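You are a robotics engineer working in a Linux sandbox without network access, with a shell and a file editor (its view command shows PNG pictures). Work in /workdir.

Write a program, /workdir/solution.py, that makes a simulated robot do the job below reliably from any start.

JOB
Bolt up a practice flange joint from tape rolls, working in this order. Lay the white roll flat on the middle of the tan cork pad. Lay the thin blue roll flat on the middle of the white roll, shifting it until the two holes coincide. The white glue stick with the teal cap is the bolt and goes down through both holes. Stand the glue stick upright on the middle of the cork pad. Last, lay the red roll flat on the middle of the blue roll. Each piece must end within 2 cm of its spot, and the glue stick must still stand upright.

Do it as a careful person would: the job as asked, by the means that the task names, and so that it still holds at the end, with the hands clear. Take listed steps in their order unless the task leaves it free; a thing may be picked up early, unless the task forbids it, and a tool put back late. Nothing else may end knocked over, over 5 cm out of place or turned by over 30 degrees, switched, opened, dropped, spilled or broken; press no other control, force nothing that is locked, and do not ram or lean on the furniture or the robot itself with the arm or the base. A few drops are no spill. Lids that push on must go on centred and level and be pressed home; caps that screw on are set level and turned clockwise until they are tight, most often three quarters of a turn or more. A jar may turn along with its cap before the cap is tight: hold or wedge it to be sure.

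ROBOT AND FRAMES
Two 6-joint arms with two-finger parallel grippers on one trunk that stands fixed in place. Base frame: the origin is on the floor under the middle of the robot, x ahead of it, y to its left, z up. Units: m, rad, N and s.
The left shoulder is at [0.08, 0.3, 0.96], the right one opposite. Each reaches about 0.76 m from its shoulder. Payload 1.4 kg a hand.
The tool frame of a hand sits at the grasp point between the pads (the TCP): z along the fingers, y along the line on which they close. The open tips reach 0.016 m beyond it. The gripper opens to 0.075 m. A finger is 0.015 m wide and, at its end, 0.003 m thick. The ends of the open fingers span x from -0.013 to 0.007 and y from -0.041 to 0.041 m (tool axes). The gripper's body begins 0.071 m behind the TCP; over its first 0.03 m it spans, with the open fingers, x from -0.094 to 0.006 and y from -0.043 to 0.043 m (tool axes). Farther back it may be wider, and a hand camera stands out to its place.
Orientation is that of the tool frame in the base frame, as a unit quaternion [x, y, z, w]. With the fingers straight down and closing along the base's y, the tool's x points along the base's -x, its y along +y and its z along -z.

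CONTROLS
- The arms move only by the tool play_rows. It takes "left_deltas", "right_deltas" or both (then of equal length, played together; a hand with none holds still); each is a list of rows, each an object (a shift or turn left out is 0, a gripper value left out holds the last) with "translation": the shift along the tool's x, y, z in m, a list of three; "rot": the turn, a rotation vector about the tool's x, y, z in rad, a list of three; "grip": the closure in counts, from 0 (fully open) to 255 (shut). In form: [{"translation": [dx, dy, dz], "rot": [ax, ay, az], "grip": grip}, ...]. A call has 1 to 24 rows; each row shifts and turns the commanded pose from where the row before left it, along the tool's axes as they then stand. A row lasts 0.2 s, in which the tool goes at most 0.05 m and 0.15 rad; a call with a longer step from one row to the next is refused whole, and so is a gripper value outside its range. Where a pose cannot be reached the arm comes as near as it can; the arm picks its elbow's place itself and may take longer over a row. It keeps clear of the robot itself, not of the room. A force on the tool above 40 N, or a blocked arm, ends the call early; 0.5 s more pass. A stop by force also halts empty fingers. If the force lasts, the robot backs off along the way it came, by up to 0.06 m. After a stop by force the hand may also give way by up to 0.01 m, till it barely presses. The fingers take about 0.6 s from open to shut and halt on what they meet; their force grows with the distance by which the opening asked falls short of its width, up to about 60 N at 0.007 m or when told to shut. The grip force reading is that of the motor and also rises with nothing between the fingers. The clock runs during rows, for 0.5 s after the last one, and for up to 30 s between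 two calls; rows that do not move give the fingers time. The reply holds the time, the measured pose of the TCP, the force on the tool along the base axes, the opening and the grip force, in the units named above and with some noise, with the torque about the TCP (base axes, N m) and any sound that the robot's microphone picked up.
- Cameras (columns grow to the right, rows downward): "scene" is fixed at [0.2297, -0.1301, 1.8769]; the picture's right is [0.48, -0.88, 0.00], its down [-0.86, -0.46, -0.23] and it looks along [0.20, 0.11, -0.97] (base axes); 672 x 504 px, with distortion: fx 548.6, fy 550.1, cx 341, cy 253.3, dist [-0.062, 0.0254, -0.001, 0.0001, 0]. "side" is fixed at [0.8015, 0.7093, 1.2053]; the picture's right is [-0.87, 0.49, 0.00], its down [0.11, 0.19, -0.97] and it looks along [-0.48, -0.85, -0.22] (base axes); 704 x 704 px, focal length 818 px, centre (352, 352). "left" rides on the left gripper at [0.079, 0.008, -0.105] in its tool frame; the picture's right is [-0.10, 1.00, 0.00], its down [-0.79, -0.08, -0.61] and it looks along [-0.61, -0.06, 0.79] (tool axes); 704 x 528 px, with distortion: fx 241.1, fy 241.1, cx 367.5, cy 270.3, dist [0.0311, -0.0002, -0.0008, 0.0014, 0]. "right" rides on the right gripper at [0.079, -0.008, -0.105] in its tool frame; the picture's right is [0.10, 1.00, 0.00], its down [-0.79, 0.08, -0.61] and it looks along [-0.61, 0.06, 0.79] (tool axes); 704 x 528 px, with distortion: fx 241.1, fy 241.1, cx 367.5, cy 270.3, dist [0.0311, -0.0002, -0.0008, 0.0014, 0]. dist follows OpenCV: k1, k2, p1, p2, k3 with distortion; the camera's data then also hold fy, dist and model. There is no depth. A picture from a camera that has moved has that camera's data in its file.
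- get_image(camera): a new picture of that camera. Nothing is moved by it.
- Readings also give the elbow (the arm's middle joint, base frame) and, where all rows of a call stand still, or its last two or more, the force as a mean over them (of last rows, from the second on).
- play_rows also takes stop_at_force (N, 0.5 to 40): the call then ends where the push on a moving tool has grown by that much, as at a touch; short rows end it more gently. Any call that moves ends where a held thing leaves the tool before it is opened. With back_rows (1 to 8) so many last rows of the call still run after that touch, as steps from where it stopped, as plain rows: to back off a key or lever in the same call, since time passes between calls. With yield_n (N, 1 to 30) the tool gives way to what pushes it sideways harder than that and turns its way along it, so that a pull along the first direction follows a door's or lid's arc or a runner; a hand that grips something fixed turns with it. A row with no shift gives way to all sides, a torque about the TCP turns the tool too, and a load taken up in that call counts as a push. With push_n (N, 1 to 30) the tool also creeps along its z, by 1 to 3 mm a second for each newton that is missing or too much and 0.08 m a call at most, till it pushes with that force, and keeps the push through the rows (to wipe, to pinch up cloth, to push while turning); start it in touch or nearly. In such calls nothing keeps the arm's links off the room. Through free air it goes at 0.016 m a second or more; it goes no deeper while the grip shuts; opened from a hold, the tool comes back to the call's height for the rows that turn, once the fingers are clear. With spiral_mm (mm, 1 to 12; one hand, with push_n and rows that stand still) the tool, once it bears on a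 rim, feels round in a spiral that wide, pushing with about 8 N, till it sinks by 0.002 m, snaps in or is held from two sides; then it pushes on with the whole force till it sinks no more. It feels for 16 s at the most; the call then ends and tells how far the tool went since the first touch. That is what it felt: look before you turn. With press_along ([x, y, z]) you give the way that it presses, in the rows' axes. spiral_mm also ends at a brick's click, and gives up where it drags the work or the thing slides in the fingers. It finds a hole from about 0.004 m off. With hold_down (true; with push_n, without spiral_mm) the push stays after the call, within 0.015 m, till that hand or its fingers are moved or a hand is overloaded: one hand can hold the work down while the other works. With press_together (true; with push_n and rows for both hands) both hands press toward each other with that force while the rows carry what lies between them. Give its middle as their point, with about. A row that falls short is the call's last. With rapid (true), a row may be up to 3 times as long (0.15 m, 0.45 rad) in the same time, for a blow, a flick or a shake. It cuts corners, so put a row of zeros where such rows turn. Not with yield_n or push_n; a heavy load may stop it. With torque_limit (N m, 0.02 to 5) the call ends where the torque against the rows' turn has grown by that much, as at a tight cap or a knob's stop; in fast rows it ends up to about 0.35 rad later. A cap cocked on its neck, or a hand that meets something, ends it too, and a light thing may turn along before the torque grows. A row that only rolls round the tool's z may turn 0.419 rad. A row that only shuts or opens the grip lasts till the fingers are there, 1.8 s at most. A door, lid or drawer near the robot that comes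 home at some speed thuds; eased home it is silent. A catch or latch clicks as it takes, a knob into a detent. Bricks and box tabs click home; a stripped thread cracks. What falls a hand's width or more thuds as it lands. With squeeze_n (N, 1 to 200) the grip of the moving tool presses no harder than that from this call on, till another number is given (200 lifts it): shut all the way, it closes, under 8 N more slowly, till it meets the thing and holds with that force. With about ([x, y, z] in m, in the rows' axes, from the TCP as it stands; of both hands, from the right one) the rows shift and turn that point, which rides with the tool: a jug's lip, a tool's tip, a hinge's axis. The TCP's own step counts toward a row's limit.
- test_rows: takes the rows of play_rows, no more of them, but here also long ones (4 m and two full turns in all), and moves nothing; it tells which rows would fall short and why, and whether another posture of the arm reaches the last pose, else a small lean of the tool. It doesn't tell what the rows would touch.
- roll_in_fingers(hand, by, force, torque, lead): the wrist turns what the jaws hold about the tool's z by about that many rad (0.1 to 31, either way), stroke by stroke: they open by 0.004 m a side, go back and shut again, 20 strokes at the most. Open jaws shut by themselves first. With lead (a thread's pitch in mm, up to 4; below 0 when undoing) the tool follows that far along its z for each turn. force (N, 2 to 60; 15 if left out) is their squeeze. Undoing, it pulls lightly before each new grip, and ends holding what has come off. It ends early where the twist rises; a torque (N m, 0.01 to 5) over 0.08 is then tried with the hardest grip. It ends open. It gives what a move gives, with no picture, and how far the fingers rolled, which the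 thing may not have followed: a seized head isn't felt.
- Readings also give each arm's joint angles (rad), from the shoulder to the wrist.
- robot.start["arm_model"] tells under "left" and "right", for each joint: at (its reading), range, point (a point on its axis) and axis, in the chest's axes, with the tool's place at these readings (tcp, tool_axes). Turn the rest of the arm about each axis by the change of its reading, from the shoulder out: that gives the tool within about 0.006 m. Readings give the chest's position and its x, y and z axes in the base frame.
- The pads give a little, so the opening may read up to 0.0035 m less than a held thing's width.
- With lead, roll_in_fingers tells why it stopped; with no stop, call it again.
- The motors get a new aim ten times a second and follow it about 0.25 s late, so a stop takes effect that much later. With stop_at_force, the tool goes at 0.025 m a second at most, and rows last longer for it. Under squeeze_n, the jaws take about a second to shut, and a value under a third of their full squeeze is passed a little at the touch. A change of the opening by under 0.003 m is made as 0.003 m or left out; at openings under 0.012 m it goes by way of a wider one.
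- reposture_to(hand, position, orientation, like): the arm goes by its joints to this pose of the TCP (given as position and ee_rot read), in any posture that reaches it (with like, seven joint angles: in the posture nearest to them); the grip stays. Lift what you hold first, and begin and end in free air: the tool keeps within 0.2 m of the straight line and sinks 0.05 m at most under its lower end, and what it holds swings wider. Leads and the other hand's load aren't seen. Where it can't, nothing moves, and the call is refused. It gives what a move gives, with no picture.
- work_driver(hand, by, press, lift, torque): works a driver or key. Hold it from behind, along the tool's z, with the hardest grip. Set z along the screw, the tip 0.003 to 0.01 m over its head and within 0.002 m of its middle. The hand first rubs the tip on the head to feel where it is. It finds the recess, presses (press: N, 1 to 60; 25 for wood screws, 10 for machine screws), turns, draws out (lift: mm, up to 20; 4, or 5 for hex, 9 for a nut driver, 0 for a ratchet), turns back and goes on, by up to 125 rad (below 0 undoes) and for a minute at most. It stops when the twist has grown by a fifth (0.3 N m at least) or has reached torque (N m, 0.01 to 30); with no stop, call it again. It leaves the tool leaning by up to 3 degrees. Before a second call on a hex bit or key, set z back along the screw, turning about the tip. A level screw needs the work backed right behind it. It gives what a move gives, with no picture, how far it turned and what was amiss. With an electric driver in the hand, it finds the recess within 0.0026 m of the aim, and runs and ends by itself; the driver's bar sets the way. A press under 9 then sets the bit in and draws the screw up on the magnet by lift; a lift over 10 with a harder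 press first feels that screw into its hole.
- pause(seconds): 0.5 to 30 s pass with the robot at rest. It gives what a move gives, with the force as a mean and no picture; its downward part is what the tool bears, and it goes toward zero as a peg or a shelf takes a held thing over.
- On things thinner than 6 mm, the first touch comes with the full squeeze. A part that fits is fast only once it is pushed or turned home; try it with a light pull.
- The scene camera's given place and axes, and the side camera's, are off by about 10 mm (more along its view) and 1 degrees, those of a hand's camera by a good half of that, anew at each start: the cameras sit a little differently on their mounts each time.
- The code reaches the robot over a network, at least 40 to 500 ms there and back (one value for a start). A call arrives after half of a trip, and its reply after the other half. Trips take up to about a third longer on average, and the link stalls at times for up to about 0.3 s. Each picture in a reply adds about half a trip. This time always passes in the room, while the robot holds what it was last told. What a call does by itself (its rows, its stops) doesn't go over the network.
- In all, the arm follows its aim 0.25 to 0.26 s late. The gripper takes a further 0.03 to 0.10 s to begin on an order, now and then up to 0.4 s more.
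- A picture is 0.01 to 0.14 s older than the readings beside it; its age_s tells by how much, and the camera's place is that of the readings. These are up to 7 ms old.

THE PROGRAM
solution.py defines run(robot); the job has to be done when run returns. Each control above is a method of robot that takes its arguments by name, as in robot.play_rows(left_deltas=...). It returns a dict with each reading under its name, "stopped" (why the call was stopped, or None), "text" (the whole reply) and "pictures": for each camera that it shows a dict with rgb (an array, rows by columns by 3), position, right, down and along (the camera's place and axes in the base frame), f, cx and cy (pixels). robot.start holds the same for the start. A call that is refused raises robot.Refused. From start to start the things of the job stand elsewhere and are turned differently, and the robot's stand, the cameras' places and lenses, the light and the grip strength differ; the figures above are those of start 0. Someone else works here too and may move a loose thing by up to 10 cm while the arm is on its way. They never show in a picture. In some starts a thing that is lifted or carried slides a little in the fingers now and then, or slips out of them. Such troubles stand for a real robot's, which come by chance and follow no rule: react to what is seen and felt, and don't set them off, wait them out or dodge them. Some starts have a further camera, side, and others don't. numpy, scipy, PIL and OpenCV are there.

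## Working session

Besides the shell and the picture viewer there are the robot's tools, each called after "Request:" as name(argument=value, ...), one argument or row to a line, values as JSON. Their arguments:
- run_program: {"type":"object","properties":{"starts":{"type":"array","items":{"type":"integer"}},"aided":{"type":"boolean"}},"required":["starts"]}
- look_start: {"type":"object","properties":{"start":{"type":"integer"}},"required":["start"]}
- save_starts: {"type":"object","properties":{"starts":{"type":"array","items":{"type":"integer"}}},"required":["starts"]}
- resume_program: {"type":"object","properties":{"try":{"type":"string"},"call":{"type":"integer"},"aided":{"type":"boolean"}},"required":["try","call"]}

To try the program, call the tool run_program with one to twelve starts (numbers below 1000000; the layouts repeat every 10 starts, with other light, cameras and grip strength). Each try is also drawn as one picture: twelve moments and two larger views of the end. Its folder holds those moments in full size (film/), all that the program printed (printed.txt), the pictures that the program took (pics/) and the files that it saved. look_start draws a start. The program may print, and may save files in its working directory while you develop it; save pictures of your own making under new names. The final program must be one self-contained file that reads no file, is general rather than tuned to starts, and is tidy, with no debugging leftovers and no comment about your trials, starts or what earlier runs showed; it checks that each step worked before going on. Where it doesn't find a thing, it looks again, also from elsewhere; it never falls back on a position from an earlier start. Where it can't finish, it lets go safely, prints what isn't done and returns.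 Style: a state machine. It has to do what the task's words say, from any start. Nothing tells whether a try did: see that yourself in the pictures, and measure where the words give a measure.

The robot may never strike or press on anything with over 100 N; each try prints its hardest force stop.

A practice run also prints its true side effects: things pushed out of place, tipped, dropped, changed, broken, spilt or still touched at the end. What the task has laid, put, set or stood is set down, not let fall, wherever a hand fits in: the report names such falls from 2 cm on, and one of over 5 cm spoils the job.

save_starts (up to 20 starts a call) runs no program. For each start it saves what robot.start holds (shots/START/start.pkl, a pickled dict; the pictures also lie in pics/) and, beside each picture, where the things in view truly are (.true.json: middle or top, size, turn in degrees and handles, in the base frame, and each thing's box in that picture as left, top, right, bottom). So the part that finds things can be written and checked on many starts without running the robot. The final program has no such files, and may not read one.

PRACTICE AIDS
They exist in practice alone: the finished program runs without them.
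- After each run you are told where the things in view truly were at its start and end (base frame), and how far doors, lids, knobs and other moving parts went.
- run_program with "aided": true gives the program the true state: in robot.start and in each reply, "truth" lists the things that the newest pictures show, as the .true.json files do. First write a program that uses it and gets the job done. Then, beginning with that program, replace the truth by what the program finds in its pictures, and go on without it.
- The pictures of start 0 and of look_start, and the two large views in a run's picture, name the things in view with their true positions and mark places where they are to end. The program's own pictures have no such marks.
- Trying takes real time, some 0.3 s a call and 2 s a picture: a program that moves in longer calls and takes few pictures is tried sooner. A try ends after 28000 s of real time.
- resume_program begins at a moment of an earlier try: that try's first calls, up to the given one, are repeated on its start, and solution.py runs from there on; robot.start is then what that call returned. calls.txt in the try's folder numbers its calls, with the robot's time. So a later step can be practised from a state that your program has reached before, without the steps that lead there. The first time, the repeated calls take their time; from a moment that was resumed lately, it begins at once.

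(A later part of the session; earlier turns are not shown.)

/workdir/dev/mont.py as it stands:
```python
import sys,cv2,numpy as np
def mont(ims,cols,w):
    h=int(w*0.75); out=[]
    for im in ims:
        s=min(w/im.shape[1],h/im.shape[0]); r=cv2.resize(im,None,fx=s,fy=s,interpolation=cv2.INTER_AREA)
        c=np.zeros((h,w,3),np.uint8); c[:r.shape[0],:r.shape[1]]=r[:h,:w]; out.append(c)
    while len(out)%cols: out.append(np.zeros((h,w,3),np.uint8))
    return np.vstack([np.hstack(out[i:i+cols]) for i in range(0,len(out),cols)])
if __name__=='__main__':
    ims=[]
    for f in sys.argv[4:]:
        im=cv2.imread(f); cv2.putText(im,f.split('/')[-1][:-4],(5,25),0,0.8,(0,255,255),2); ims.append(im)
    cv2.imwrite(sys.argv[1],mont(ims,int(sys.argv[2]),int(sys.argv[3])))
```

```bash
cd /workdir; cat dev/p5_job.py; cat dev/shim.py
```

```text
# ---------------------------------------------------------------------------- the state machine

PARK = (35, 0.25, 1.00, 12)  # degrees outward, reach, height and degrees of tilt
LOOKOUTS = ((-15, 0.32, 1.07, 38), (-35, 0.36, 1.09, 48), (5, 0.36, 1.09, 48))
GRIPPED = {"white": (0.010, 0.028), "blue": (0.010, 0.028), "red": (0.010, 0.028), "stick": (0.017, 0.029)}
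SQUEEZE = {"white": 200, "blue": 200, "red": 200, "stick": 35}
WELL_SET, SET = 0.007, 0.016  # a part farther from its spot is set again: at first, and at the most
MOST_TROUBLES, MOST_MOVES = 16, 45


class Job:
    """Each state is a method that does its work and returns the next state."""

    def __init__(self, robot):
        self.robot = robot
        self.hands = [Hand(robot, side) for side in ("left", "right")]
        self.unaligned = list(self.hands)
        self.bench = Bench()
        self.overhead = None
        self.plan = None
        self.taken_from = None
        self.laid = set()
        self.settings = Counter()
        self.searches = self.moves = self.troubles = 0

    def run(self):
        state = self.get_ready
        while state:
            try:
                state = state()
            except (Trouble, self.robot.Refused) as trouble:
                print(f"Trouble: {trouble}.")
                self.troubles += 1
                if state == self.give_up:
                    state = self.report
                else:
                    state = self.recover if self.troubles < MOST_TROUBLES else self.give_up

    # States

    def get_ready(self):
        for hand in self.hands:
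            hand.move(hand.pose.shifted([-0.03, 0.0, 0.115]), within=0.02, step=0.03)
            hand.move(hand.station(*PARK), within=0.02, step=0.03)
        return self.survey

    def survey(self):
        """Brings the map up to date from the overhead camera."""
        for hand in self.hands:
            if not hand.held:
                self.park(hand)
        picture = self.robot.get_image(camera="scene")["pictures"]["scene"]
        self.overhead = self.overhead or overhead_pose(picture)
        view, parts = View(picture, self.overhead), self.bench.parts
        for hand in self.hands:
            hand.hide_in(view)
        for name in self.not_held():
            if name in parts and self.bench.cover(name):
                continue
            pose = self.bench.find(view, name)
            if pose:
                parts[name] = pose
            elif name in parts and view.shows(view.project(outline(name, parts[name]))).mean() > 0.75:
                del parts[name]
        if parts:
            self.bench.map_things(view)
        if self.unaligned:
            return self.align
        return self.search if self.missing() else self.choose

    def align(self):
        """Ties each hand's camera to its fingers, and its readings to the map."""
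        hand = self.unaligned[0]
        for lookout in LOOKOUTS:
            self.travel(hand, hand.station(*lookout))
            if hand.calibrate():
                break
        view, tool = hand.view(), hand.pose
        for name in sorted(self.bench.parts, key=lambda name: apart(self.bench.parts[name].p, tool.p))[:4]:
            view.camera = hand.pose @ hand.mount
            fit = self.sight(view, name, self.bench.parts[name])
            if fit:
                hand.learn(fit, self.bench.parts[name])
        self.park(self.unaligned.pop(0))
        return self.align if self.unaligned else self.survey

    def search(self):
        """Looks from elsewhere for what the overhead picture did not show."""
        print("Looking again for the " + ", ".join(LABEL[name] for name in self.missing()) + ".")
        self.searches += 1
        if self.searches > 2 + len(LOOKOUTS):
            return self.give_up
        loaded = self.loaded()
        if loaded and self.searches == 1:
            self.travel(loaded, self.taken_from)
        elif self.searches > 1:
            for hand in self.hands:
                if not hand.held:
                    self.travel(hand, hand.station(*LOOKOUTS[self.searches % len(LOOKOUTS)]))
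                view = hand.view()
                for name in self.missing():
                    pose = self.bench.find(view, name, doubt=0.01)
                    if pose:
                        self.bench.parts[name] = pose
                if not hand.held:
                    self.park(hand)
        return self.survey if self.missing() else self.choose

    def choose(self):
        """Plans the next move of the first step that is not done."""
        self.searches = 0
        self.moves += 1
        name, loaded = next(iter(self.undone()), None), self.loaded()
        if name is None:
            return self.report
        in_the_way = self.in_the_way(name)
        if loaded and (loaded.held != name or in_the_way):
            self.plan = Mover(self.bench, self.hands, loaded.held).aside(loaded.pose.p)
        elif in_the_way:
            self.plan = Mover(self.bench, self.hands, in_the_way).aside(self.bench.parts[in_the_way].p)
        else:
            self.plan = Mover(self.bench, self.hands, name).best()
        if self.moves > MOST_MOVES:
            return self.give_up
        if self.plan is None:
            raise Trouble(f"no way to bring the {LABEL[name]} to its place")
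        for hand in self.hands:
            if hand is not self.plan.hand:
                self.park(hand)
        return self.place if loaded else self.drag if self.plan.dragged else self.pick

    def pick(self):
        hand, name = self.plan.hand, self.plan.name
        hand.set_width(OPENING[name])
        if not self.home_in():
            return self.choose
        hand.move(self.aim()[0], step=0.012)
        tool, pose = self.aim()
        if hand.pose.distance(tool)[0] > 0.003:
            hand.move(tool, step=0.012)
        hand.set_width(0.0, squeeze_n=SQUEEZE[name])
        if not GRIPPED[name][0] < hand.width < GRIPPED[name][1]:
            raise Trouble(f"the fingers missed the {LABEL[name]}")
        hand.held, hand.hold = name, hand.pose.inverse() @ pose
        del self.bench.parts[name]
        self.laid.discard(name)
        self.taken_from = tool.shifted(rise(self.bench, name, pose) * UP)
        hand.move(self.taken_from, within=0.006, step=0.012)
        self.check_hold(hand, hand.view())
        print(f"Took the {LABEL[name]} with the {hand.side} hand.")
        return self.survey

    def place(self):
        hand, name, goal = self.plan.hand, self.plan.name, self.plan.goal
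        above = rise(self.bench, name, goal) * UP
        self.travel(hand, self.plan.tool.shifted(above))
        for _ in range(3):
            tool = self.line_up()
            if apart(hand.pose.p, tool.p) < 0.003 and hand.pose.distance(tool)[1] < 0.03:
                break
            hand.move(tool.shifted(above), step=0.012)
        hand.move(tool.shifted(0.007 * UP), step=0.012)
        tool = self.line_up(last=True)
        hand.move(tool.shifted(0.004 * UP), within=0.0015, step=0.008)
        self.touch_down(hand, tool)
        self.bench.parts[name] = resting(name, (hand.pose @ hand.hold).p, goal.p[2] - HEIGHT[name] / 2)
        hand.held = None
        hand.set_width(hand.width + 0.02)
        if goal.p[2] - HEIGHT[name] / 2 > BENCH_Z + 0.001:
            self.laid.add(name)
            self.settings[name] += 1
        hand.move(hover(hand.pose), within=0.02, step=0.012)
        print(f"Set the {LABEL[name]} down.")
        return self.survey

    def drag(self):
        hand, name = self.plan.hand, self.plan.name
        hand.set_width(0.0, squeeze_n=SQUEEZE[name])
        if not self.home_in():
            return self.choose
        hand.move(self.aim()[0].shifted(0.012 * UP), within=0.003, step=0.012)
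        tool = self.aim()[0].shifted(-0.008 * UP)
        end = tool.shifted((self.plan.goal.p - self.bench.parts[name].p) * 1.05)
        hand.follow([tool], step=0.008, free=False)
        hand.follow(list(tool.toward(end, np.linspace(0, 1, 16)[1:])), step=0.008, free=False)
        self.bench.parts[name] = self.plan.goal
        hand.move(hand.pose.shifted(0.035 * UP), within=0.02, step=0.012)
        print(f"Drew the {LABEL[name]} nearer.")
        return self.survey

    def recover(self):
        """Frees the hand that was at work, and looks anew."""
        if self.plan:
            hand, self.plan = self.plan.hand, None
            hand.read(self.robot.pause(seconds=1.0))
            if hand.held and not GRIPPED[hand.held][0] < hand.width < GRIPPED[hand.held][1]:
                print(f"The {LABEL[hand.held]} has slipped out of the fingers.")
                hand.held = None
            if hand.held:
                part = hand.pose @ hand.hold
                floor = seat_height(hand.held) if rise(self.bench, hand.held, part) > LIFT else BENCH_Z
                lack = floor + HEIGHT[hand.held] / 2 + rise(self.bench, hand.held, part) - part.p[2]
                hand.move(hand.pose.shifted(max(lack, 0.0) * UP), within=0.02, step=0.012)
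            else:
                if hand.grip == 255 and hand.width > 0.005:
                    hand.set_width(hand.width + 0.02)
                hand.move(hover(hand.pose), within=0.02, step=0.012)
        return self.survey

    def give_up(self):
        """Sets down what is held and clears the hands."""
        loaded = self.loaded()
        if loaded:
            self.plan = Mover(self.bench, self.hands, loaded.held).aside(loaded.pose.p)
            if self.plan:
                self.place()
        for hand in self.hands:
            if not hand.held:
                self.park(hand)
        return self.report

    def report(self):
        undone = self.undone()
        print("Not in place: " + ", ".join(LABEL[name] for name in undone) + "." if undone else "The joint is done.")

    # What is known

    def loaded(self):
        return next((hand for hand in self.hands if hand.held), None)

    def not_held(self):
        return [name for name in (*reversed(STEPS), "pad") if all(hand.held != name for hand in self.hands)]

    def missing(self):
        """What the next step needs and the map lacks."""
        step = next(iter(self.undone()), None)
        return [name for name in self.not_held()
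                if name not in self.bench.parts and step and name in (step, "pad", *STEPS[:STEPS.index(step)])]

    def undone(self):
        def done(name):
            final = self.settings[name] >= 3 or any(later in self.laid for later in STEPS[STEPS.index(name) + 1:])
            return name in self.laid and self.bench.miss(name) < (SET if final else WELL_SET)
        return [name for name in STEPS if not done(name)]

    def in_the_way(self, name):
        """A later part that lies on this one or on its seat, and has to be taken off first."""
        parts, seat = self.bench.parts, self.bench.seat(name)
        for later in reversed(STEPS[STEPS.index(name) + 1:]):
            if later in parts and (apart(parts[later].p, seat.p) < 0.05
                                   or name in parts and self.bench.cover(name) == later):
                return later
        return None

    # Skills

    def travel(self, hand, goal):
        hand.follow(route(self.bench, hand, goal), step=0.022 if hand.held else 0.035)
        hand.forget_some()

    def park(self, hand):
        if hand.pose.distance(hand.station(*PARK))[0] > 0.06:
            self.travel(hand, hand.station(*PARK))

    @staticmethod
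    def sight(view, name, guess, twist=0.04):
        """Fits a part in a hand's picture, first close to the guess and then more widely."""
        fits = []
        for shift, scale, reach in ((0.005, 1, 5), (0.012, 1.5, 8), (0.025, 2, 13)):
            fits.append(locate(view, part_model(name), guess, shift, scale * twist, reach))
            if fits[-1].share > 0.75 and convincing(name, fits[-1]):
                break
        best = max(fits, key=lambda fit: fit.seen)
        return best if convincing(name, best) and best.share > 0.5 else None

    def measure(self, hand, view, name):
        """The pose of a part on the bench as the hand's camera sees it, or None."""
        known, eye = self.bench.parts[name], view.camera.p
        if hand.held:
            view.hide(outline(hand.held, hand.pose @ hand.hold))
        for other, pose in self.bench.parts.items():
            if other != "pad" and 0.06 < apart(pose.p, eye) < apart(known.p, eye) - 0.05:
                view.hide(outline(other, pose))
        fit = self.sight(view, name, known)
        return fit and hand.learn(fit, known)

    def aim(self):
        """The planned tool pose, carried along with the part as it is seen, and the part's pose."""
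        hand, name, tool = self.plan.hand, self.plan.name, self.plan.tool
        known, pose = self.bench.parts[name], self.measure(hand, hand.view(), name)
        if pose is None or np.linalg.norm(pose.p - known.p) > 0.02:
            del self.bench.parts[name]
            raise Trouble(f"the {LABEL[name]} is not where it was")
        tilted = swing(known.axis, pose.axis) if known.axis @ pose.axis < np.cos(0.07) else np.eye(3)
        pose = Pose(pose.p, tilted @ known.R)
        return pose @ known.inverse() @ tool, pose

    def home_in(self):
        """Goes to hover over the part. False if, seen from there, the plan is out of reach."""
        hand = self.plan.hand
        self.travel(hand, hover(self.plan.tool))
        tool, pose = self.aim()
        if hand.slack(tool) < -0.002:
            self.bench.parts[self.plan.name] = pose
            return False
        hand.move(hover(tool), within=0.004)
        return True

    def check_hold(self, hand, view):
        """Measures how the part sits in the fingers."""
        name = hand.held
        if not GRIPPED[name][0] < hand.width < GRIPPED[name][1]:
            raise Trouble(f"the {LABEL[name]} is no longer held")
        expected = hand.pose @ hand.hold
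        fit = self.sight(view, name, expected, twist=0.1)
        if fit:
            hand.hold = hand.pose.inverse() @ Pose(fit.pose.p, swing(expected.axis, fit.pose.axis) @ expected.R)

    def line_up(self, last=False):
        """The tool pose that stands the held part upright on its goal, as both are seen now."""
        hand, name, goal = self.plan.hand, self.plan.name, self.plan.goal
        view = hand.view()
        if not (last and name == "stick"):
            self.check_hold(hand, view)
        if goal.p[2] - HEIGHT[name] / 2 > BENCH_Z + 0.001 and not (last and name == "white"):
            landmark = LANDMARK[name]
            known, pose = self.bench.parts[landmark], self.measure(hand, view, landmark)
            if pose and np.linalg.norm(pose.p - known.p) < 0.02:
                goal = self.plan.goal = self.bench.seat(name).shifted(pose.p - known.p)
            elif not last:
                del self.bench.parts[landmark]
                raise Trouble(f"the {LABEL[landmark]} is not where it was")
        R = swing(self.plan.tool.R @ hand.hold.axis, UP) @ self.plan.tool.R
        return Pose(goal.p - R @ hand.hold.p, R)

    @staticmethod
    def touch_down(hand, tool):
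        """Lowers the aim until the hand no longer follows it."""
        for depth in np.arange(0.004, 0.032, 0.004):
            hand.follow([tool.shifted(-depth * UP)], step=0.006, free=False)
            if hand.pose.p[2] > tool.p[2] - depth + 0.004:
                return
        raise Trouble("nothing bears the part")


def run(robot):
    Job(robot).run()


# ---- dev shim
import time as _t, pickle as _pk
np.set_printoptions(precision=4,suppress=True,linewidth=170)
_N=[0]
import builtins as _b
def print(*a):
    t=' '.join(map(str,a)); open('dbg.txt','a').write(t+'\n')
    if t[:1] not in ' [' and not t.startswith(('Took','Set the')): _b.print(t)
def _ov(view,items,tag):
    im=np.ascontiguousarray(view.rgb[...,::-1]).clip(0,255).astype(np.uint8)
    im[view.hidden>0]=im[view.hidden>0]*0.75
    for name,pose in items:
        pts,px,n,c,cr=laid_out(view,part_model(name),pose); off,w=find_edges(view,px,n,c,cr,2.5)
        for p,o,ww,s in zip(px,off,w,view.shows(px)):
            if s: cv2.circle(im,tuple(np.rint(p*16).astype(int).tolist()),18,(0,255,0) if (ww>.5 and abs(o)<1.5) else (255,0,255),-1,cv2.LINE_AA,4)
    _N[0]+=1; cv2.imwrite(f'ov{_N[0]:03d}_{tag}.jpg',im,[1,85]); return _N[0]
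def _mm(v): return np.rint(np.asarray(v)*1e3).astype(int)
def _dg(v): return np.degrees(v).round(1)
_sight=Job.sight
def sight(view,name,guess,*a,**k):
    f=_sight(view,name,guess,*a,**k); n=_ov(view,[(name,f.pose if f else guess)],name)
    print(f'    ov{n} {name}',f'share {f.share:.2f} seen {f.seen:.2f} d {_mm(f.pose.p-guess.p)} tilt {_dg(rotvec(swing(guess.axis,f.pose.axis)))}' if f else 'NOT SEEN')
    return f
Job.sight=staticmethod(sight)
_mt=Bench.map_things
def mt(self,view):
    n=_ov(view,list(self.parts.items()),'scene'); _mt(self,view)
    print(f'    ov{n} map',{k:_mm(p.p).tolist()+([round(float(np.degrees(p.lean)))] if p.lean>.03 else []) for k,p in self.parts.items()},'miss',{k:round(float(self.miss(k))*1e3,1) for k in STEPS if self.miss(k)<.05})
Bench.map_things=mt
_play=Hand.play; _CALLS=[0]
def _wrap(name):
    f=getattr(Job,name)
    def g(self):
        t=_t.process_time(); p=self.plan
        if name in('pick','place','drag'):
            z=p.tool.axis; rad=p.tool.p-p.hand.shoulder
            print(f"[{_CALLS[0]}] {name} {p.name} {p.hand.side} cost {p.cost:.2f} tilt {np.degrees(np.arccos(-z[2])):.0f} off {np.degrees(np.arctan2(z[1],z[0])-np.arctan2(rad[1],rad[0])):.0f} roll {np.degrees(np.arcsin(p.tool.R[2,1])):.0f} slack {p.hand.slack(p.tool)*1e3:.0f} goal {_mm(p.goal.p)}")
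        elif name!='choose': print(f'[{_CALLS[0]}] {name}')
        r=f(self)
        if name in('pick','place','drag','align'): print('    offsets',[(_mm(h.offset[:3]).tolist(),_dg(h.offset[3:]).tolist()) for h in self.hands if name=='align' or h is p.hand],f'cpu {_t.process_time()-t:.0f}')
        return r
    setattr(Job,name,g)
for _n in('get_ready','survey','align','search','choose','pick','place','drag','recover','give_up'): _wrap(_n)
_move=Hand.move
def move(self,goal,*a,**k):
    c=_CALLS[0]; _move(self,goal,*a,**k)
    if VERBOSE: print(f'      move {_CALLS[0]-c} calls err {_mm(self.pose.p-goal.p)} {_dg(rotvec(self.pose.R@goal.R.T))} w {self.width} droop {_mm(self.droop)}')
Hand.move=move
_td=Job.touch_down
def td(hand,tool):
    c=_CALLS[0]; _td(hand,tool); print(f'      touch {_CALLS[0]-c} calls at {_mm(hand.pose.p-tool.p)} hold {_mm(hand.hold.p)} lean {_dg((hand.pose@hand.hold).lean)}')
Job.touch_down=staticmethod(td)
class _Rob:
    def __init__(s,r): s._r=r; s.start=r.start; s.Refused=r.Refused; s.log=[]
    def __getattr__(s,n):
        def f(**k):
            _CALLS[0]+=1; r=getattr(s._r,n)(**k)
            s.log.append((n,k,{a:({c:{x:y for x,y in p.items() if x!='rgb'} for c,p in b.items()} if a=='pictures' else b) for a,b in r.items()}))
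            if r.get('stopped') or 'sound' in r.get('text',''): print(f'    !! call {_CALLS[0]}',r.get('stopped'),[l for l in r['text'].split('\n') if 'sound' in l])
            return r
        return f
VERBOSE=True
_run=run
def run(robot):
    r=_Rob(robot)
    try: _run(r)
    finally:
        _pk.dump(dict(start={a:({c:{x:y for x,y in p.items() if x!='rgb'} for c,p in b.items()} if a=='pictures' else b) for a,b in robot.start.items()},log=r.log),open('log.pkl','wb'))
        print(' cpu',round(_t.process_time()),'calls',_CALLS[0])
```

```bash
cd /workdir; ls runs/007_start1 | head -50; head -70 runs/007_start1/dbg.txt; echo; head -70 runs/007_start4/dbg.txt
```

```text
calls.txt
dbg.txt
film
film.png
log.pkl
ov001_scene.jpg
ov002_stick.jpg
ov003_blue.jpg
ov004_pad.jpg
ov005_white.jpg
ov006_white.jpg
ov007_pad.jpg
ov008_red.jpg
ov009_stick.jpg
ov010_scene.jpg
ov011_white.jpg
ov012_white.jpg
ov013_white.jpg
ov014_scene.jpg
ov015_white.jpg
ov016_white.jpg
ov017_white.jpg
ov018_scene.jpg
ov019_white.jpg
ov020_white.jpg
ov021_white.jpg
ov022_scene.jpg
ov023_white.jpg
ov024_white.jpg
ov025_white.jpg
ov026_scene.jpg
ov027_white.jpg
ov028_white.jpg
ov029_white.jpg
ov030_scene.jpg
ov031_white.jpg
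ov032_white.jpg
ov033_white.jpg
ov034_scene.jpg
ov035_white.jpg
ov036_white.jpg
ov037_white.jpg
ov038_scene.jpg
ov039_white.jpg
ov040_white.jpg
ov041_white.jpg
ov042_scene.jpg
ov043_white.jpg
ov044_white.jpg
ov045_white.jpg
[0] get_ready
      move 1 calls err [-1 -1  0] [ 0.   0.3 -0.2] w 0.075 droop [ 2 -3  4 -6  0 -2]
      move 1 calls err [0 1 0] [ 0.2 -0.4  0.3] w 0.075 droop [-3  1  1 -2  1 -2]
      move 1 calls err [1 1 1] [-0.1  0.5  0.1] w 0.075 droop [ -3 -11  15 -12   2  -1]
      move 1 calls err [1 1 0] [-0.3 -0.7  0.1] w 0.075 droop [-6  2  5 -2  0 -3]
[4] survey
    ov1 map {'red': [766, -227, 924], 'stick': [519, 150, 948], 'blue': [639, 168, 912], 'white': [559, -151, 924], 'pad': [594, 6, 904]} miss {}
[5] align
    ov2 stick share 0.89 seen 0.89 d [ 1  6 -3] tilt [-0.2  0.3  0. ]
    ov3 blue share 0.66 seen 0.66 d [ 1 -4 -3] tilt [ 0.4  1.2 -0. ]
    ov4 pad share 0.94 seen 0.94 d [-1  1 -2] tilt [-0.4 -0.3 -0. ]
    ov5 white share 0.94 seen 0.94 d [-1  1  0] tilt [-0.3 -0.5 -0. ]
    offsets [([-3, -8, 3], [0.1, -0.6, 0.9]), ([0, 0, 0], [0.0, 0.0, 0.0])] cpu 2
[12] align
    ov6 white share 0.85 seen 0.84 d [-3 12  8] tilt [ 1.8 -0.8  0. ]
    ov7 pad share 0.99 seen 0.99 d [ 4 -3  5] tilt [ 1.2 -0.   0. ]
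    ov8 red share 0.85 seen 0.52 d [-1 -4 -2] tilt [ 0.7 -0.8 -0. ]
    ov9 stick share 0.97 seen 0.97 d [ 5 -2  4] tilt [0.  0.3 0. ]
    offsets [([-3, -8, 3], [0.1, -0.6, 0.9]), ([5, -8, -3], [-3.1, 0.6, 1.6])] cpu 2
[19] survey
    ov10 map {'red': [766, -227, 924], 'stick': [519, 150, 948], 'blue': [639, 168, 912], 'white': [559, -151, 924], 'pad': [594, 6, 904]} miss {}
[20] pick white right cost 0.24 tilt 53 off 2 roll -0 slack 152 goal [594   6 932]
    ov11 white share 0.71 seen 0.71 d [-4  2  3] tilt [ 0.4 -0.1  0. ]
      move 1 calls err [ 0 -1 -2] [-0.2  0.3 -0. ] w 0.044 droop [ 4 -3 -2 -6 -4  8]
    ov12 white share 0.67 seen 0.67 d [0 0 1] tilt [-0.   0.1 -0. ]
      move 1 calls err [-1  1 -1] [ 0.3  0.1 -0.3] w 0.044 droop [ 1 -3 -5 -2 -2 -2]
    ov13 white NOT SEEN
Trouble: the white roll is not where it was.
[27] recover
      move 1 calls err [1 1 2] [ 0.1 -0.1  0. ] w 0.044 droop [ 1 -6  4 -6 -3 -3]
[29] survey
    ov14 map {'red': [766, -227, 924], 'stick': [519, 150, 948], 'blue': [639, 168, 912], 'pad': [594, 6, 904], 'white': [559, -151, 924]} miss {}
[31] pick white right cost 0.22 tilt 50 off 2 roll -0 slack 141 goal [594   6 932]
    ov15 white share 0.71 seen 0.71 d [ 0  0 -1] tilt [-0.1  0.2 -0. ]
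      move 1 calls err [1 0 0] [-0.2  0.2  0.6] w 0.044 droop [ 0 -7  9 -8 -3  3]
    ov16 white share 0.74 seen 0.74 d [ 1 -2  0] tilt [-0.1 -0.  -0. ]
      move 1 calls err [-2  0 -1] [ 0.1  0.1 -0.3] w 0.044 droop [-1 -3  0 -4  0 -4]
    ov17 white NOT SEEN
Trouble: the white roll is not where it was.
[38] recover
      move 1 calls err [1 0 0] [-0.  -0.2 -0.1] w 0.044 droop [-2 -4  1 -1  3 -4]
[40] survey
    ov18 map {'red': [766, -227, 924], 'stick': [519, 150, 948], 'blue': [639, 168, 912], 'pad': [594, 6, 904], 'white': [559, -151, 924]} miss {}
[42] pick white right cost 0.24 tilt 50 off 2 roll -0 slack 141 goal [594   6 932]
    ov19 white share 0.73 seen 0.73 d [-1  1  0] tilt [-0.  0. -0.]
      move 1 calls err [1 0 1] [ 0.4 -0.4  0. ] w 0.044 droop [-1 -1 -3 11  0 -4]
    ov20 white share 0.73 seen 0.73 d [0 0 0] tilt [ 0.1 -0.1  0. ]
      move 2 calls err [-1 -1 -1] [-0.3  0.3 -0.4] w 0.044 droop [-2 -4 -2  0  5 -2]
    ov21 white NOT SEEN
Trouble: the white roll is not where it was.
[50] recover
      move 1 calls err [1 0 1] [ 0.1 -0.2 -0.1] w 0.044 droop [-2 -3 -1  3  6 -3]
[52] survey
    ov22 map {'red': [766, -227, 924], 'stick': [519, 150, 948], 'blue': [639, 168, 912], 'pad': [594, 6, 904], 'white': [559, -151, 924]} miss {}
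[54] pick white right cost 0.23 tilt 50 off 2 roll -0 slack 141 goal [594   6 932]
    ov23 white share 0.72 seen 0.72 d [0 0 0] tilt [-0.   0.1 -0. ]
      move 1 calls err [1 0 0] [ 0. -0.  0.] w 0.044 droop [-1 -1 -2 -1  0  2]
    ov24 white share 0.73 seen 0.73 d [ 0 -1  0] tilt [-0.  -0.1 -0. ]
      move 1 calls err [0 0 0] [ 0.  -0.3  0.1] w 0.044 droop [ -1   2 -10   9  -1   3]
    ov25 white NOT SEEN
Trouble: the white roll is not where it was.
[61] recover
      move 1 calls err [ 0 -1  0] [-0.2  0.5 -0.2] w 0.044 droop [ 0 -3  2 -7  0  2]
[63] survey
    ov26 map {'red': [766, -227, 924], 'stick': [519, 150, 948], 'blue': [639, 168, 912], 'pad': [594, 6, 904], 'white': [559, -151, 924]} miss {}
[65] pick white right cost 0.23 tilt 50 off 2 roll -0 slack 141 goal [594   6 932]
    ov27 white share 0.74 seen 0.74 d [0 1 0] tilt [ 0.1 -0.   0. ]
      move 1 calls err [1 0 1] [-0.2  0.3  0.2] w 0.044 droop [ -1  -6  10 -11   3   1]
    ov28 white share 0.72 seen 0.72 d [0 0 0] tilt [0.  0.1 0. ]
      move 1 calls err [-2  0  0] [ 0.1 -0.3 -0.2] w 0.044 droop [-3  2 -6  3  7 -2]

[0] get_ready
      move 1 calls err [0 0 0] [-0.1  0.5 -0.1] w 0.075 droop [ -1 -10  12 -10   2  -3]
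      move 1 calls err [ 0  0 -2] [ 0.7 -0.7 -0.1] w 0.075 droop [  1   7 -12  14  -1  -3]
      move 1 calls err [-1  0  1] [-0.1  0.3  0. ] w 0.075 droop [ 0 -1  3 -8  2  0]
      move 1 calls err [ 2 -2  0] [-0.3 -0.6  0.1] w 0.075 droop [ 2 -1  3  2 -1  3]
[4] survey
    ov1 map {'red': [777, -264, 924], 'stick': [581, 217, 948], 'blue': [683, 143, 912], 'white': [605, -198, 924], 'pad': [621, -12, 904]} miss {}
[5] align
    ov2 stick share 0.90 seen 0.89 d [-16  22 -12] tilt [-0.8  1.3 -0. ]
    ov3 blue share 0.80 seen 0.80 d [-1  1 -2] tilt [-0.2  0.3 -0. ]
    ov4 pad share 0.97 seen 0.97 d [-1 -1  0] tilt [-0.7 -0.   0. ]
    ov5 white share 0.85 seen 0.85 d [0 1 1] tilt [-0.3 -0.2 -0. ]
    offsets [([12, -21, 8], [0.9, -1.4, -1.2]), ([0, 0, 0], [0.0, 0.0, 0.0])] cpu 2
[12] align
    ov6 white share 0.79 seen 0.78 d [-14  24   3] tilt [ 1.6 -1.   0. ]
    ov7 pad share 0.97 seen 0.97 d [ 1 -1  3] tilt [ 1.1 -0.  -0. ]
    ov8 red share 0.77 seen 0.53 d [-1 -2 -2] tilt [ 0.4 -0.9  0. ]
    ov9 blue share 0.62 seen 0.62 d [ 3 -3  1] tilt [-0.2  0.3 -0. ]
    offsets [([12, -21, 8], [0.9, -1.4, -1.2]), ([15, -16, 2], [-2.4, 0.7, -0.1])] cpu 2
[19] survey
    ov10 map {'red': [777, -264, 924], 'stick': [581, 217, 948], 'blue': [683, 143, 912], 'white': [605, -198, 924], 'pad': [621, -12, 904]} miss {}
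[20] pick white right cost 0.28 tilt 53 off -2 roll -0 slack 127 goal [621 -12 932]
    ov11 white share 0.70 seen 0.70 d [-3  5  4] tilt [-0.1 -0.  -0. ]
      move 2 calls err [1 2 2] [ 0.2 -0.6  0.2] w 0.0441 droop [-4 -1 -3  4  5 -4]
    ov12 white share 0.68 seen 0.68 d [0 1 1] tilt [ 0.1 -0.2  0. ]
      move 3 calls err [1 1 1] [ 0.  -0.2  0.1] w 0.0441 droop [ 4  1 -2  6  1 -3]
    ov13 white NOT SEEN
Trouble: the white roll is not where it was.
[30] recover
      move 1 calls err [-1  1 -3] [-0.4  0.7  0.1] w 0.0441 droop [ 1 -6  6 -9  3 -1]
[32] survey
    ov14 map {'red': [777, -264, 924], 'stick': [581, 217, 948], 'blue': [683, 143, 912], 'pad': [621, -12, 904], 'white': [605, -198, 924]} miss {}
[34] pick white right cost 0.30 tilt 53 off 2 roll -0 slack 131 goal [621 -12 932]
    ov15 white share 0.71 seen 0.71 d [-1  0  0] tilt [-0.1  0.3 -0. ]
      move 2 calls err [-1 -1  1] [-0.2 -0.1 -0.1] w 0.0441 droop [ 0  1 -5 -6  3  2]
    ov16 white share 0.72 seen 0.72 d [0 0 1] tilt [ 0.1 -0.2  0. ]
      move 4 calls err [ 2 -3  2] [-0.2 -0.3 -0.1] w 0.0441 droop [ 1  1 -5 -6  0  5]
    ov17 white NOT SEEN
Trouble: the white roll is not where it was.
[45] recover
      move 1 calls err [2 0 0] [-0.  -0.1 -0.2] w 0.0441 droop [ 1 -6  2 -4  3  4]
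[47] survey
    ov18 map {'red': [777, -264, 924], 'stick': [581, 217, 948], 'blue': [683, 143, 912], 'pad': [621, -12, 904], 'white': [605, -198, 924]} miss {}
[49] pick white right cost 0.31 tilt 53 off 2 roll -0 slack 130 goal [621 -12 932]
    ov19 white share 0.71 seen 0.71 d [0 0 0] tilt [-0.  -0.1  0. ]
      move 1 calls err [1 0 2] [-0.1 -0.5  0.3] w 0.0441 droop [0 2 2 2 1 5]
    ov20 white share 0.72 seen 0.72 d [ 1 -2  0] tilt [-0.   0.2 -0. ]
      move 4 calls err [1 0 0] [ 0.1 -0.1  0.1] w 0.0441 droop [ 0 -3 -1 -2  4  2]
    ov21 white NOT SEEN
Trouble: the white roll is not where it was.
[59] recover
      move 1 calls err [ 0  0 -1] [ 0.1 -0.1  0. ] w 0.0441 droop [ 2 -4 -4  3  1  2]
[61] survey
    ov22 map {'red': [777, -264, 924], 'stick': [581, 217, 948], 'blue': [683, 143, 912], 'pad': [621, -12, 904], 'white': [605, -198, 924]} miss {}
[63] pick white right cost 0.30 tilt 53 off 2 roll -0 slack 130 goal [621 -12 932]
    ov23 white share 0.69 seen 0.69 d [-1  1  0] tilt [-0.1  0.  -0. ]
      move 1 calls err [0 0 1] [ 0.2 -0.3  0. ] w 0.0441 droop [  1   6 -11   6   2  -2]
    ov24 white share 0.69 seen 0.69 d [0 0 0] tilt [-0. -0.  0.]
      move 2 calls err [ 1  0 -1] [-0.1 -0.1 -0.1] w 0.0441 droop [ 2 -7 -4 -1  4  3]
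    ov25 white NOT SEEN
Trouble: the white roll is not where it was.
[71] recover
      move 1 calls err [1 1 3] [ 0.2 -0.2 -0. ] w 0.0441 droop [ 1 -6  4 -5  4  0]
[73] survey
    ov26 map {'red': [777, -264, 924], 'stick': [581, 217, 948], 'blue': [683, 143, 912], 'pad': [621, -12, 904], 'white': [605, -198, 924]} miss {}
[75] pick white right cost 0.31 tilt 53 off 2 roll -0 slack 130 goal [621 -12 932]
    ov27 white share 0.70 seen 0.70 d [ 0 -1  0] tilt [ 0.1 -0.1  0. ]
      move 1 calls err [0 0 0] [-0.3 -0.   0.1] w 0.0441 droop [ 1  6 -9  7  3  0]
    ov28 white share 0.70 seen 0.70 d [0 1 1] tilt [-0.  -0.1  0. ]
      move 3 calls err [-1 -1  0] [ 0.   0.1 -0.1] w 0.0441 droop [  3  -6 -11   6   1  -2]
```

```bash
cd /workdir; python dev/mont.py m.png 3 1800 runs/007_start1/ov011_white.jpg runs/007_start1/ov012_white.jpg runs/007_start1/ov013_white.jpg runs/007_start4/ov011_white.jpg runs/007_start4/ov012_white.jpg runs/007_start4/ov013_white.jpg; tail -30 runs/007_start1/dbg.txt
```

```text
      move 1 calls err [ 0  0 -1] [-0.2  0.1  0.3] w 0.044 droop [  2  -4 -10   6  -4   2]
    ov64 white share 0.73 seen 0.73 d [0 0 0] tilt [-0.   0.2  0. ]
      move 2 calls err [1 1 0] [ 0.1 -0.1  0. ] w 0.044 droop [-4 -2 -9  9  1 -2]
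    ov65 white NOT SEEN
Trouble: the white roll is not where it was.
[181] recover
      move 1 calls err [-1 -1 -1] [-0.1  0.4  0.1] w 0.044 droop [ -3  -2 -10   2  -1   0]
[183] survey
    ov66 map {'red': [766, -227, 924], 'stick': [519, 150, 948], 'blue': [639, 168, 912], 'pad': [594, 6, 904], 'white': [559, -151, 924]} miss {}
[185] pick white right cost 0.23 tilt 50 off 2 roll -0 slack 141 goal [594   6 932]
    ov67 white share 0.73 seen 0.73 d [ 0 -1  0] tilt [0.1 0.1 0. ]
      move 1 calls err [-2  0  0] [-0.4  0.2  0.2] w 0.044 droop [ -5  -1 -11  -1   5   1]
    ov68 white share 0.73 seen 0.73 d [0 0 0] tilt [ 0.  -0.1 -0. ]
      move 1 calls err [1 0 0] [ 0.2 -0.5 -0.2] w 0.044 droop [ -4   0 -16  13   7  -2]
    ov69 white NOT SEEN
Trouble: the white roll is not where it was.
[193] recover
      move 1 calls err [ 0  0 -1] [0.  0.4 0. ] w 0.044 droop [-2 -5 -9  5  3 -3]
[195] survey
    ov70 map {'red': [766, -227, 924], 'stick': [519, 150, 948], 'blue': [639, 168, 912], 'pad': [594, 6, 904], 'white': [559, -151, 924]} miss {}
[197] pick white right cost 0.23 tilt 50 off 2 roll -0 slack 141 goal [594   6 932]
    ov71 white share 0.73 seen 0.73 d [0 1 0] tilt [0.1 0.  0. ]
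      move 1 calls err [0 0 0] [-0.2  0.   0.2] w 0.044 droop [-2 -2 -9  7  1  3]
    ov72 white share 0.73 seen 0.73 d [0 0 0] tilt [-0.1  0.1 -0. ]
      move 1 calls err [0 0 1] [ 0.1 -0.1 -0. ] w 0.044 droop [-3 -1 -5  4  2  2]
    ov73 white NOT SEEN
Trouble: the white roll is not where it was.
[204] give_up
Not in place: white roll, blue roll, glue stick, red roll.
 cpu 67 calls 205
```

View /workdir/m.png

```text
read_image /workdir/m.png failed: ret.returncode=1, ret.stderr=b'convert: the picture is 5400x2700 pixels; each side may be at most 4096\n'
```

```bash
cd /workdir; cat dev/mont.py; python dev/mont.py m.png 3 600 runs/007_start1/ov011_white.jpg runs/007_start1/ov012_white.jpg runs/007_start1/ov013_white.jpg runs/007_start4/ov011_white.jpg runs/007_start4/ov012_white.jpg runs/007_start4/ov013_white.jpg
```

```text
import sys,cv2,numpy as np
def mont(ims,cols,w):
    h=int(w*0.75); out=[]
    for im in ims:
        s=min(w/im.shape[1],h/im.shape[0]); r=cv2.resize(im,None,fx=s,fy=s,interpolation=cv2.INTER_AREA)
        c=np.zeros((h,w,3),np.uint8); c[:r.shape[0],:r.shape[1]]=r[:h,:w]; out.append(c)
    while len(out)%cols: out.append(np.zeros((h,w,3),np.uint8))
    return np.vstack([np.hstack(out[i:i+cols]) for i in range(0,len(out),cols)])
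if __name__=='__main__':
    ims=[]
    for f in sys.argv[4:]:
        im=cv2.imread(f); cv2.putText(im,f.split('/')[-1][:-4],(5,25),0,0.8,(0,255,255),2); ims.append(im)
    cv2.imwrite(sys.argv[1],mont(ims,int(sys.argv[2]),int(sys.argv[3])))
```

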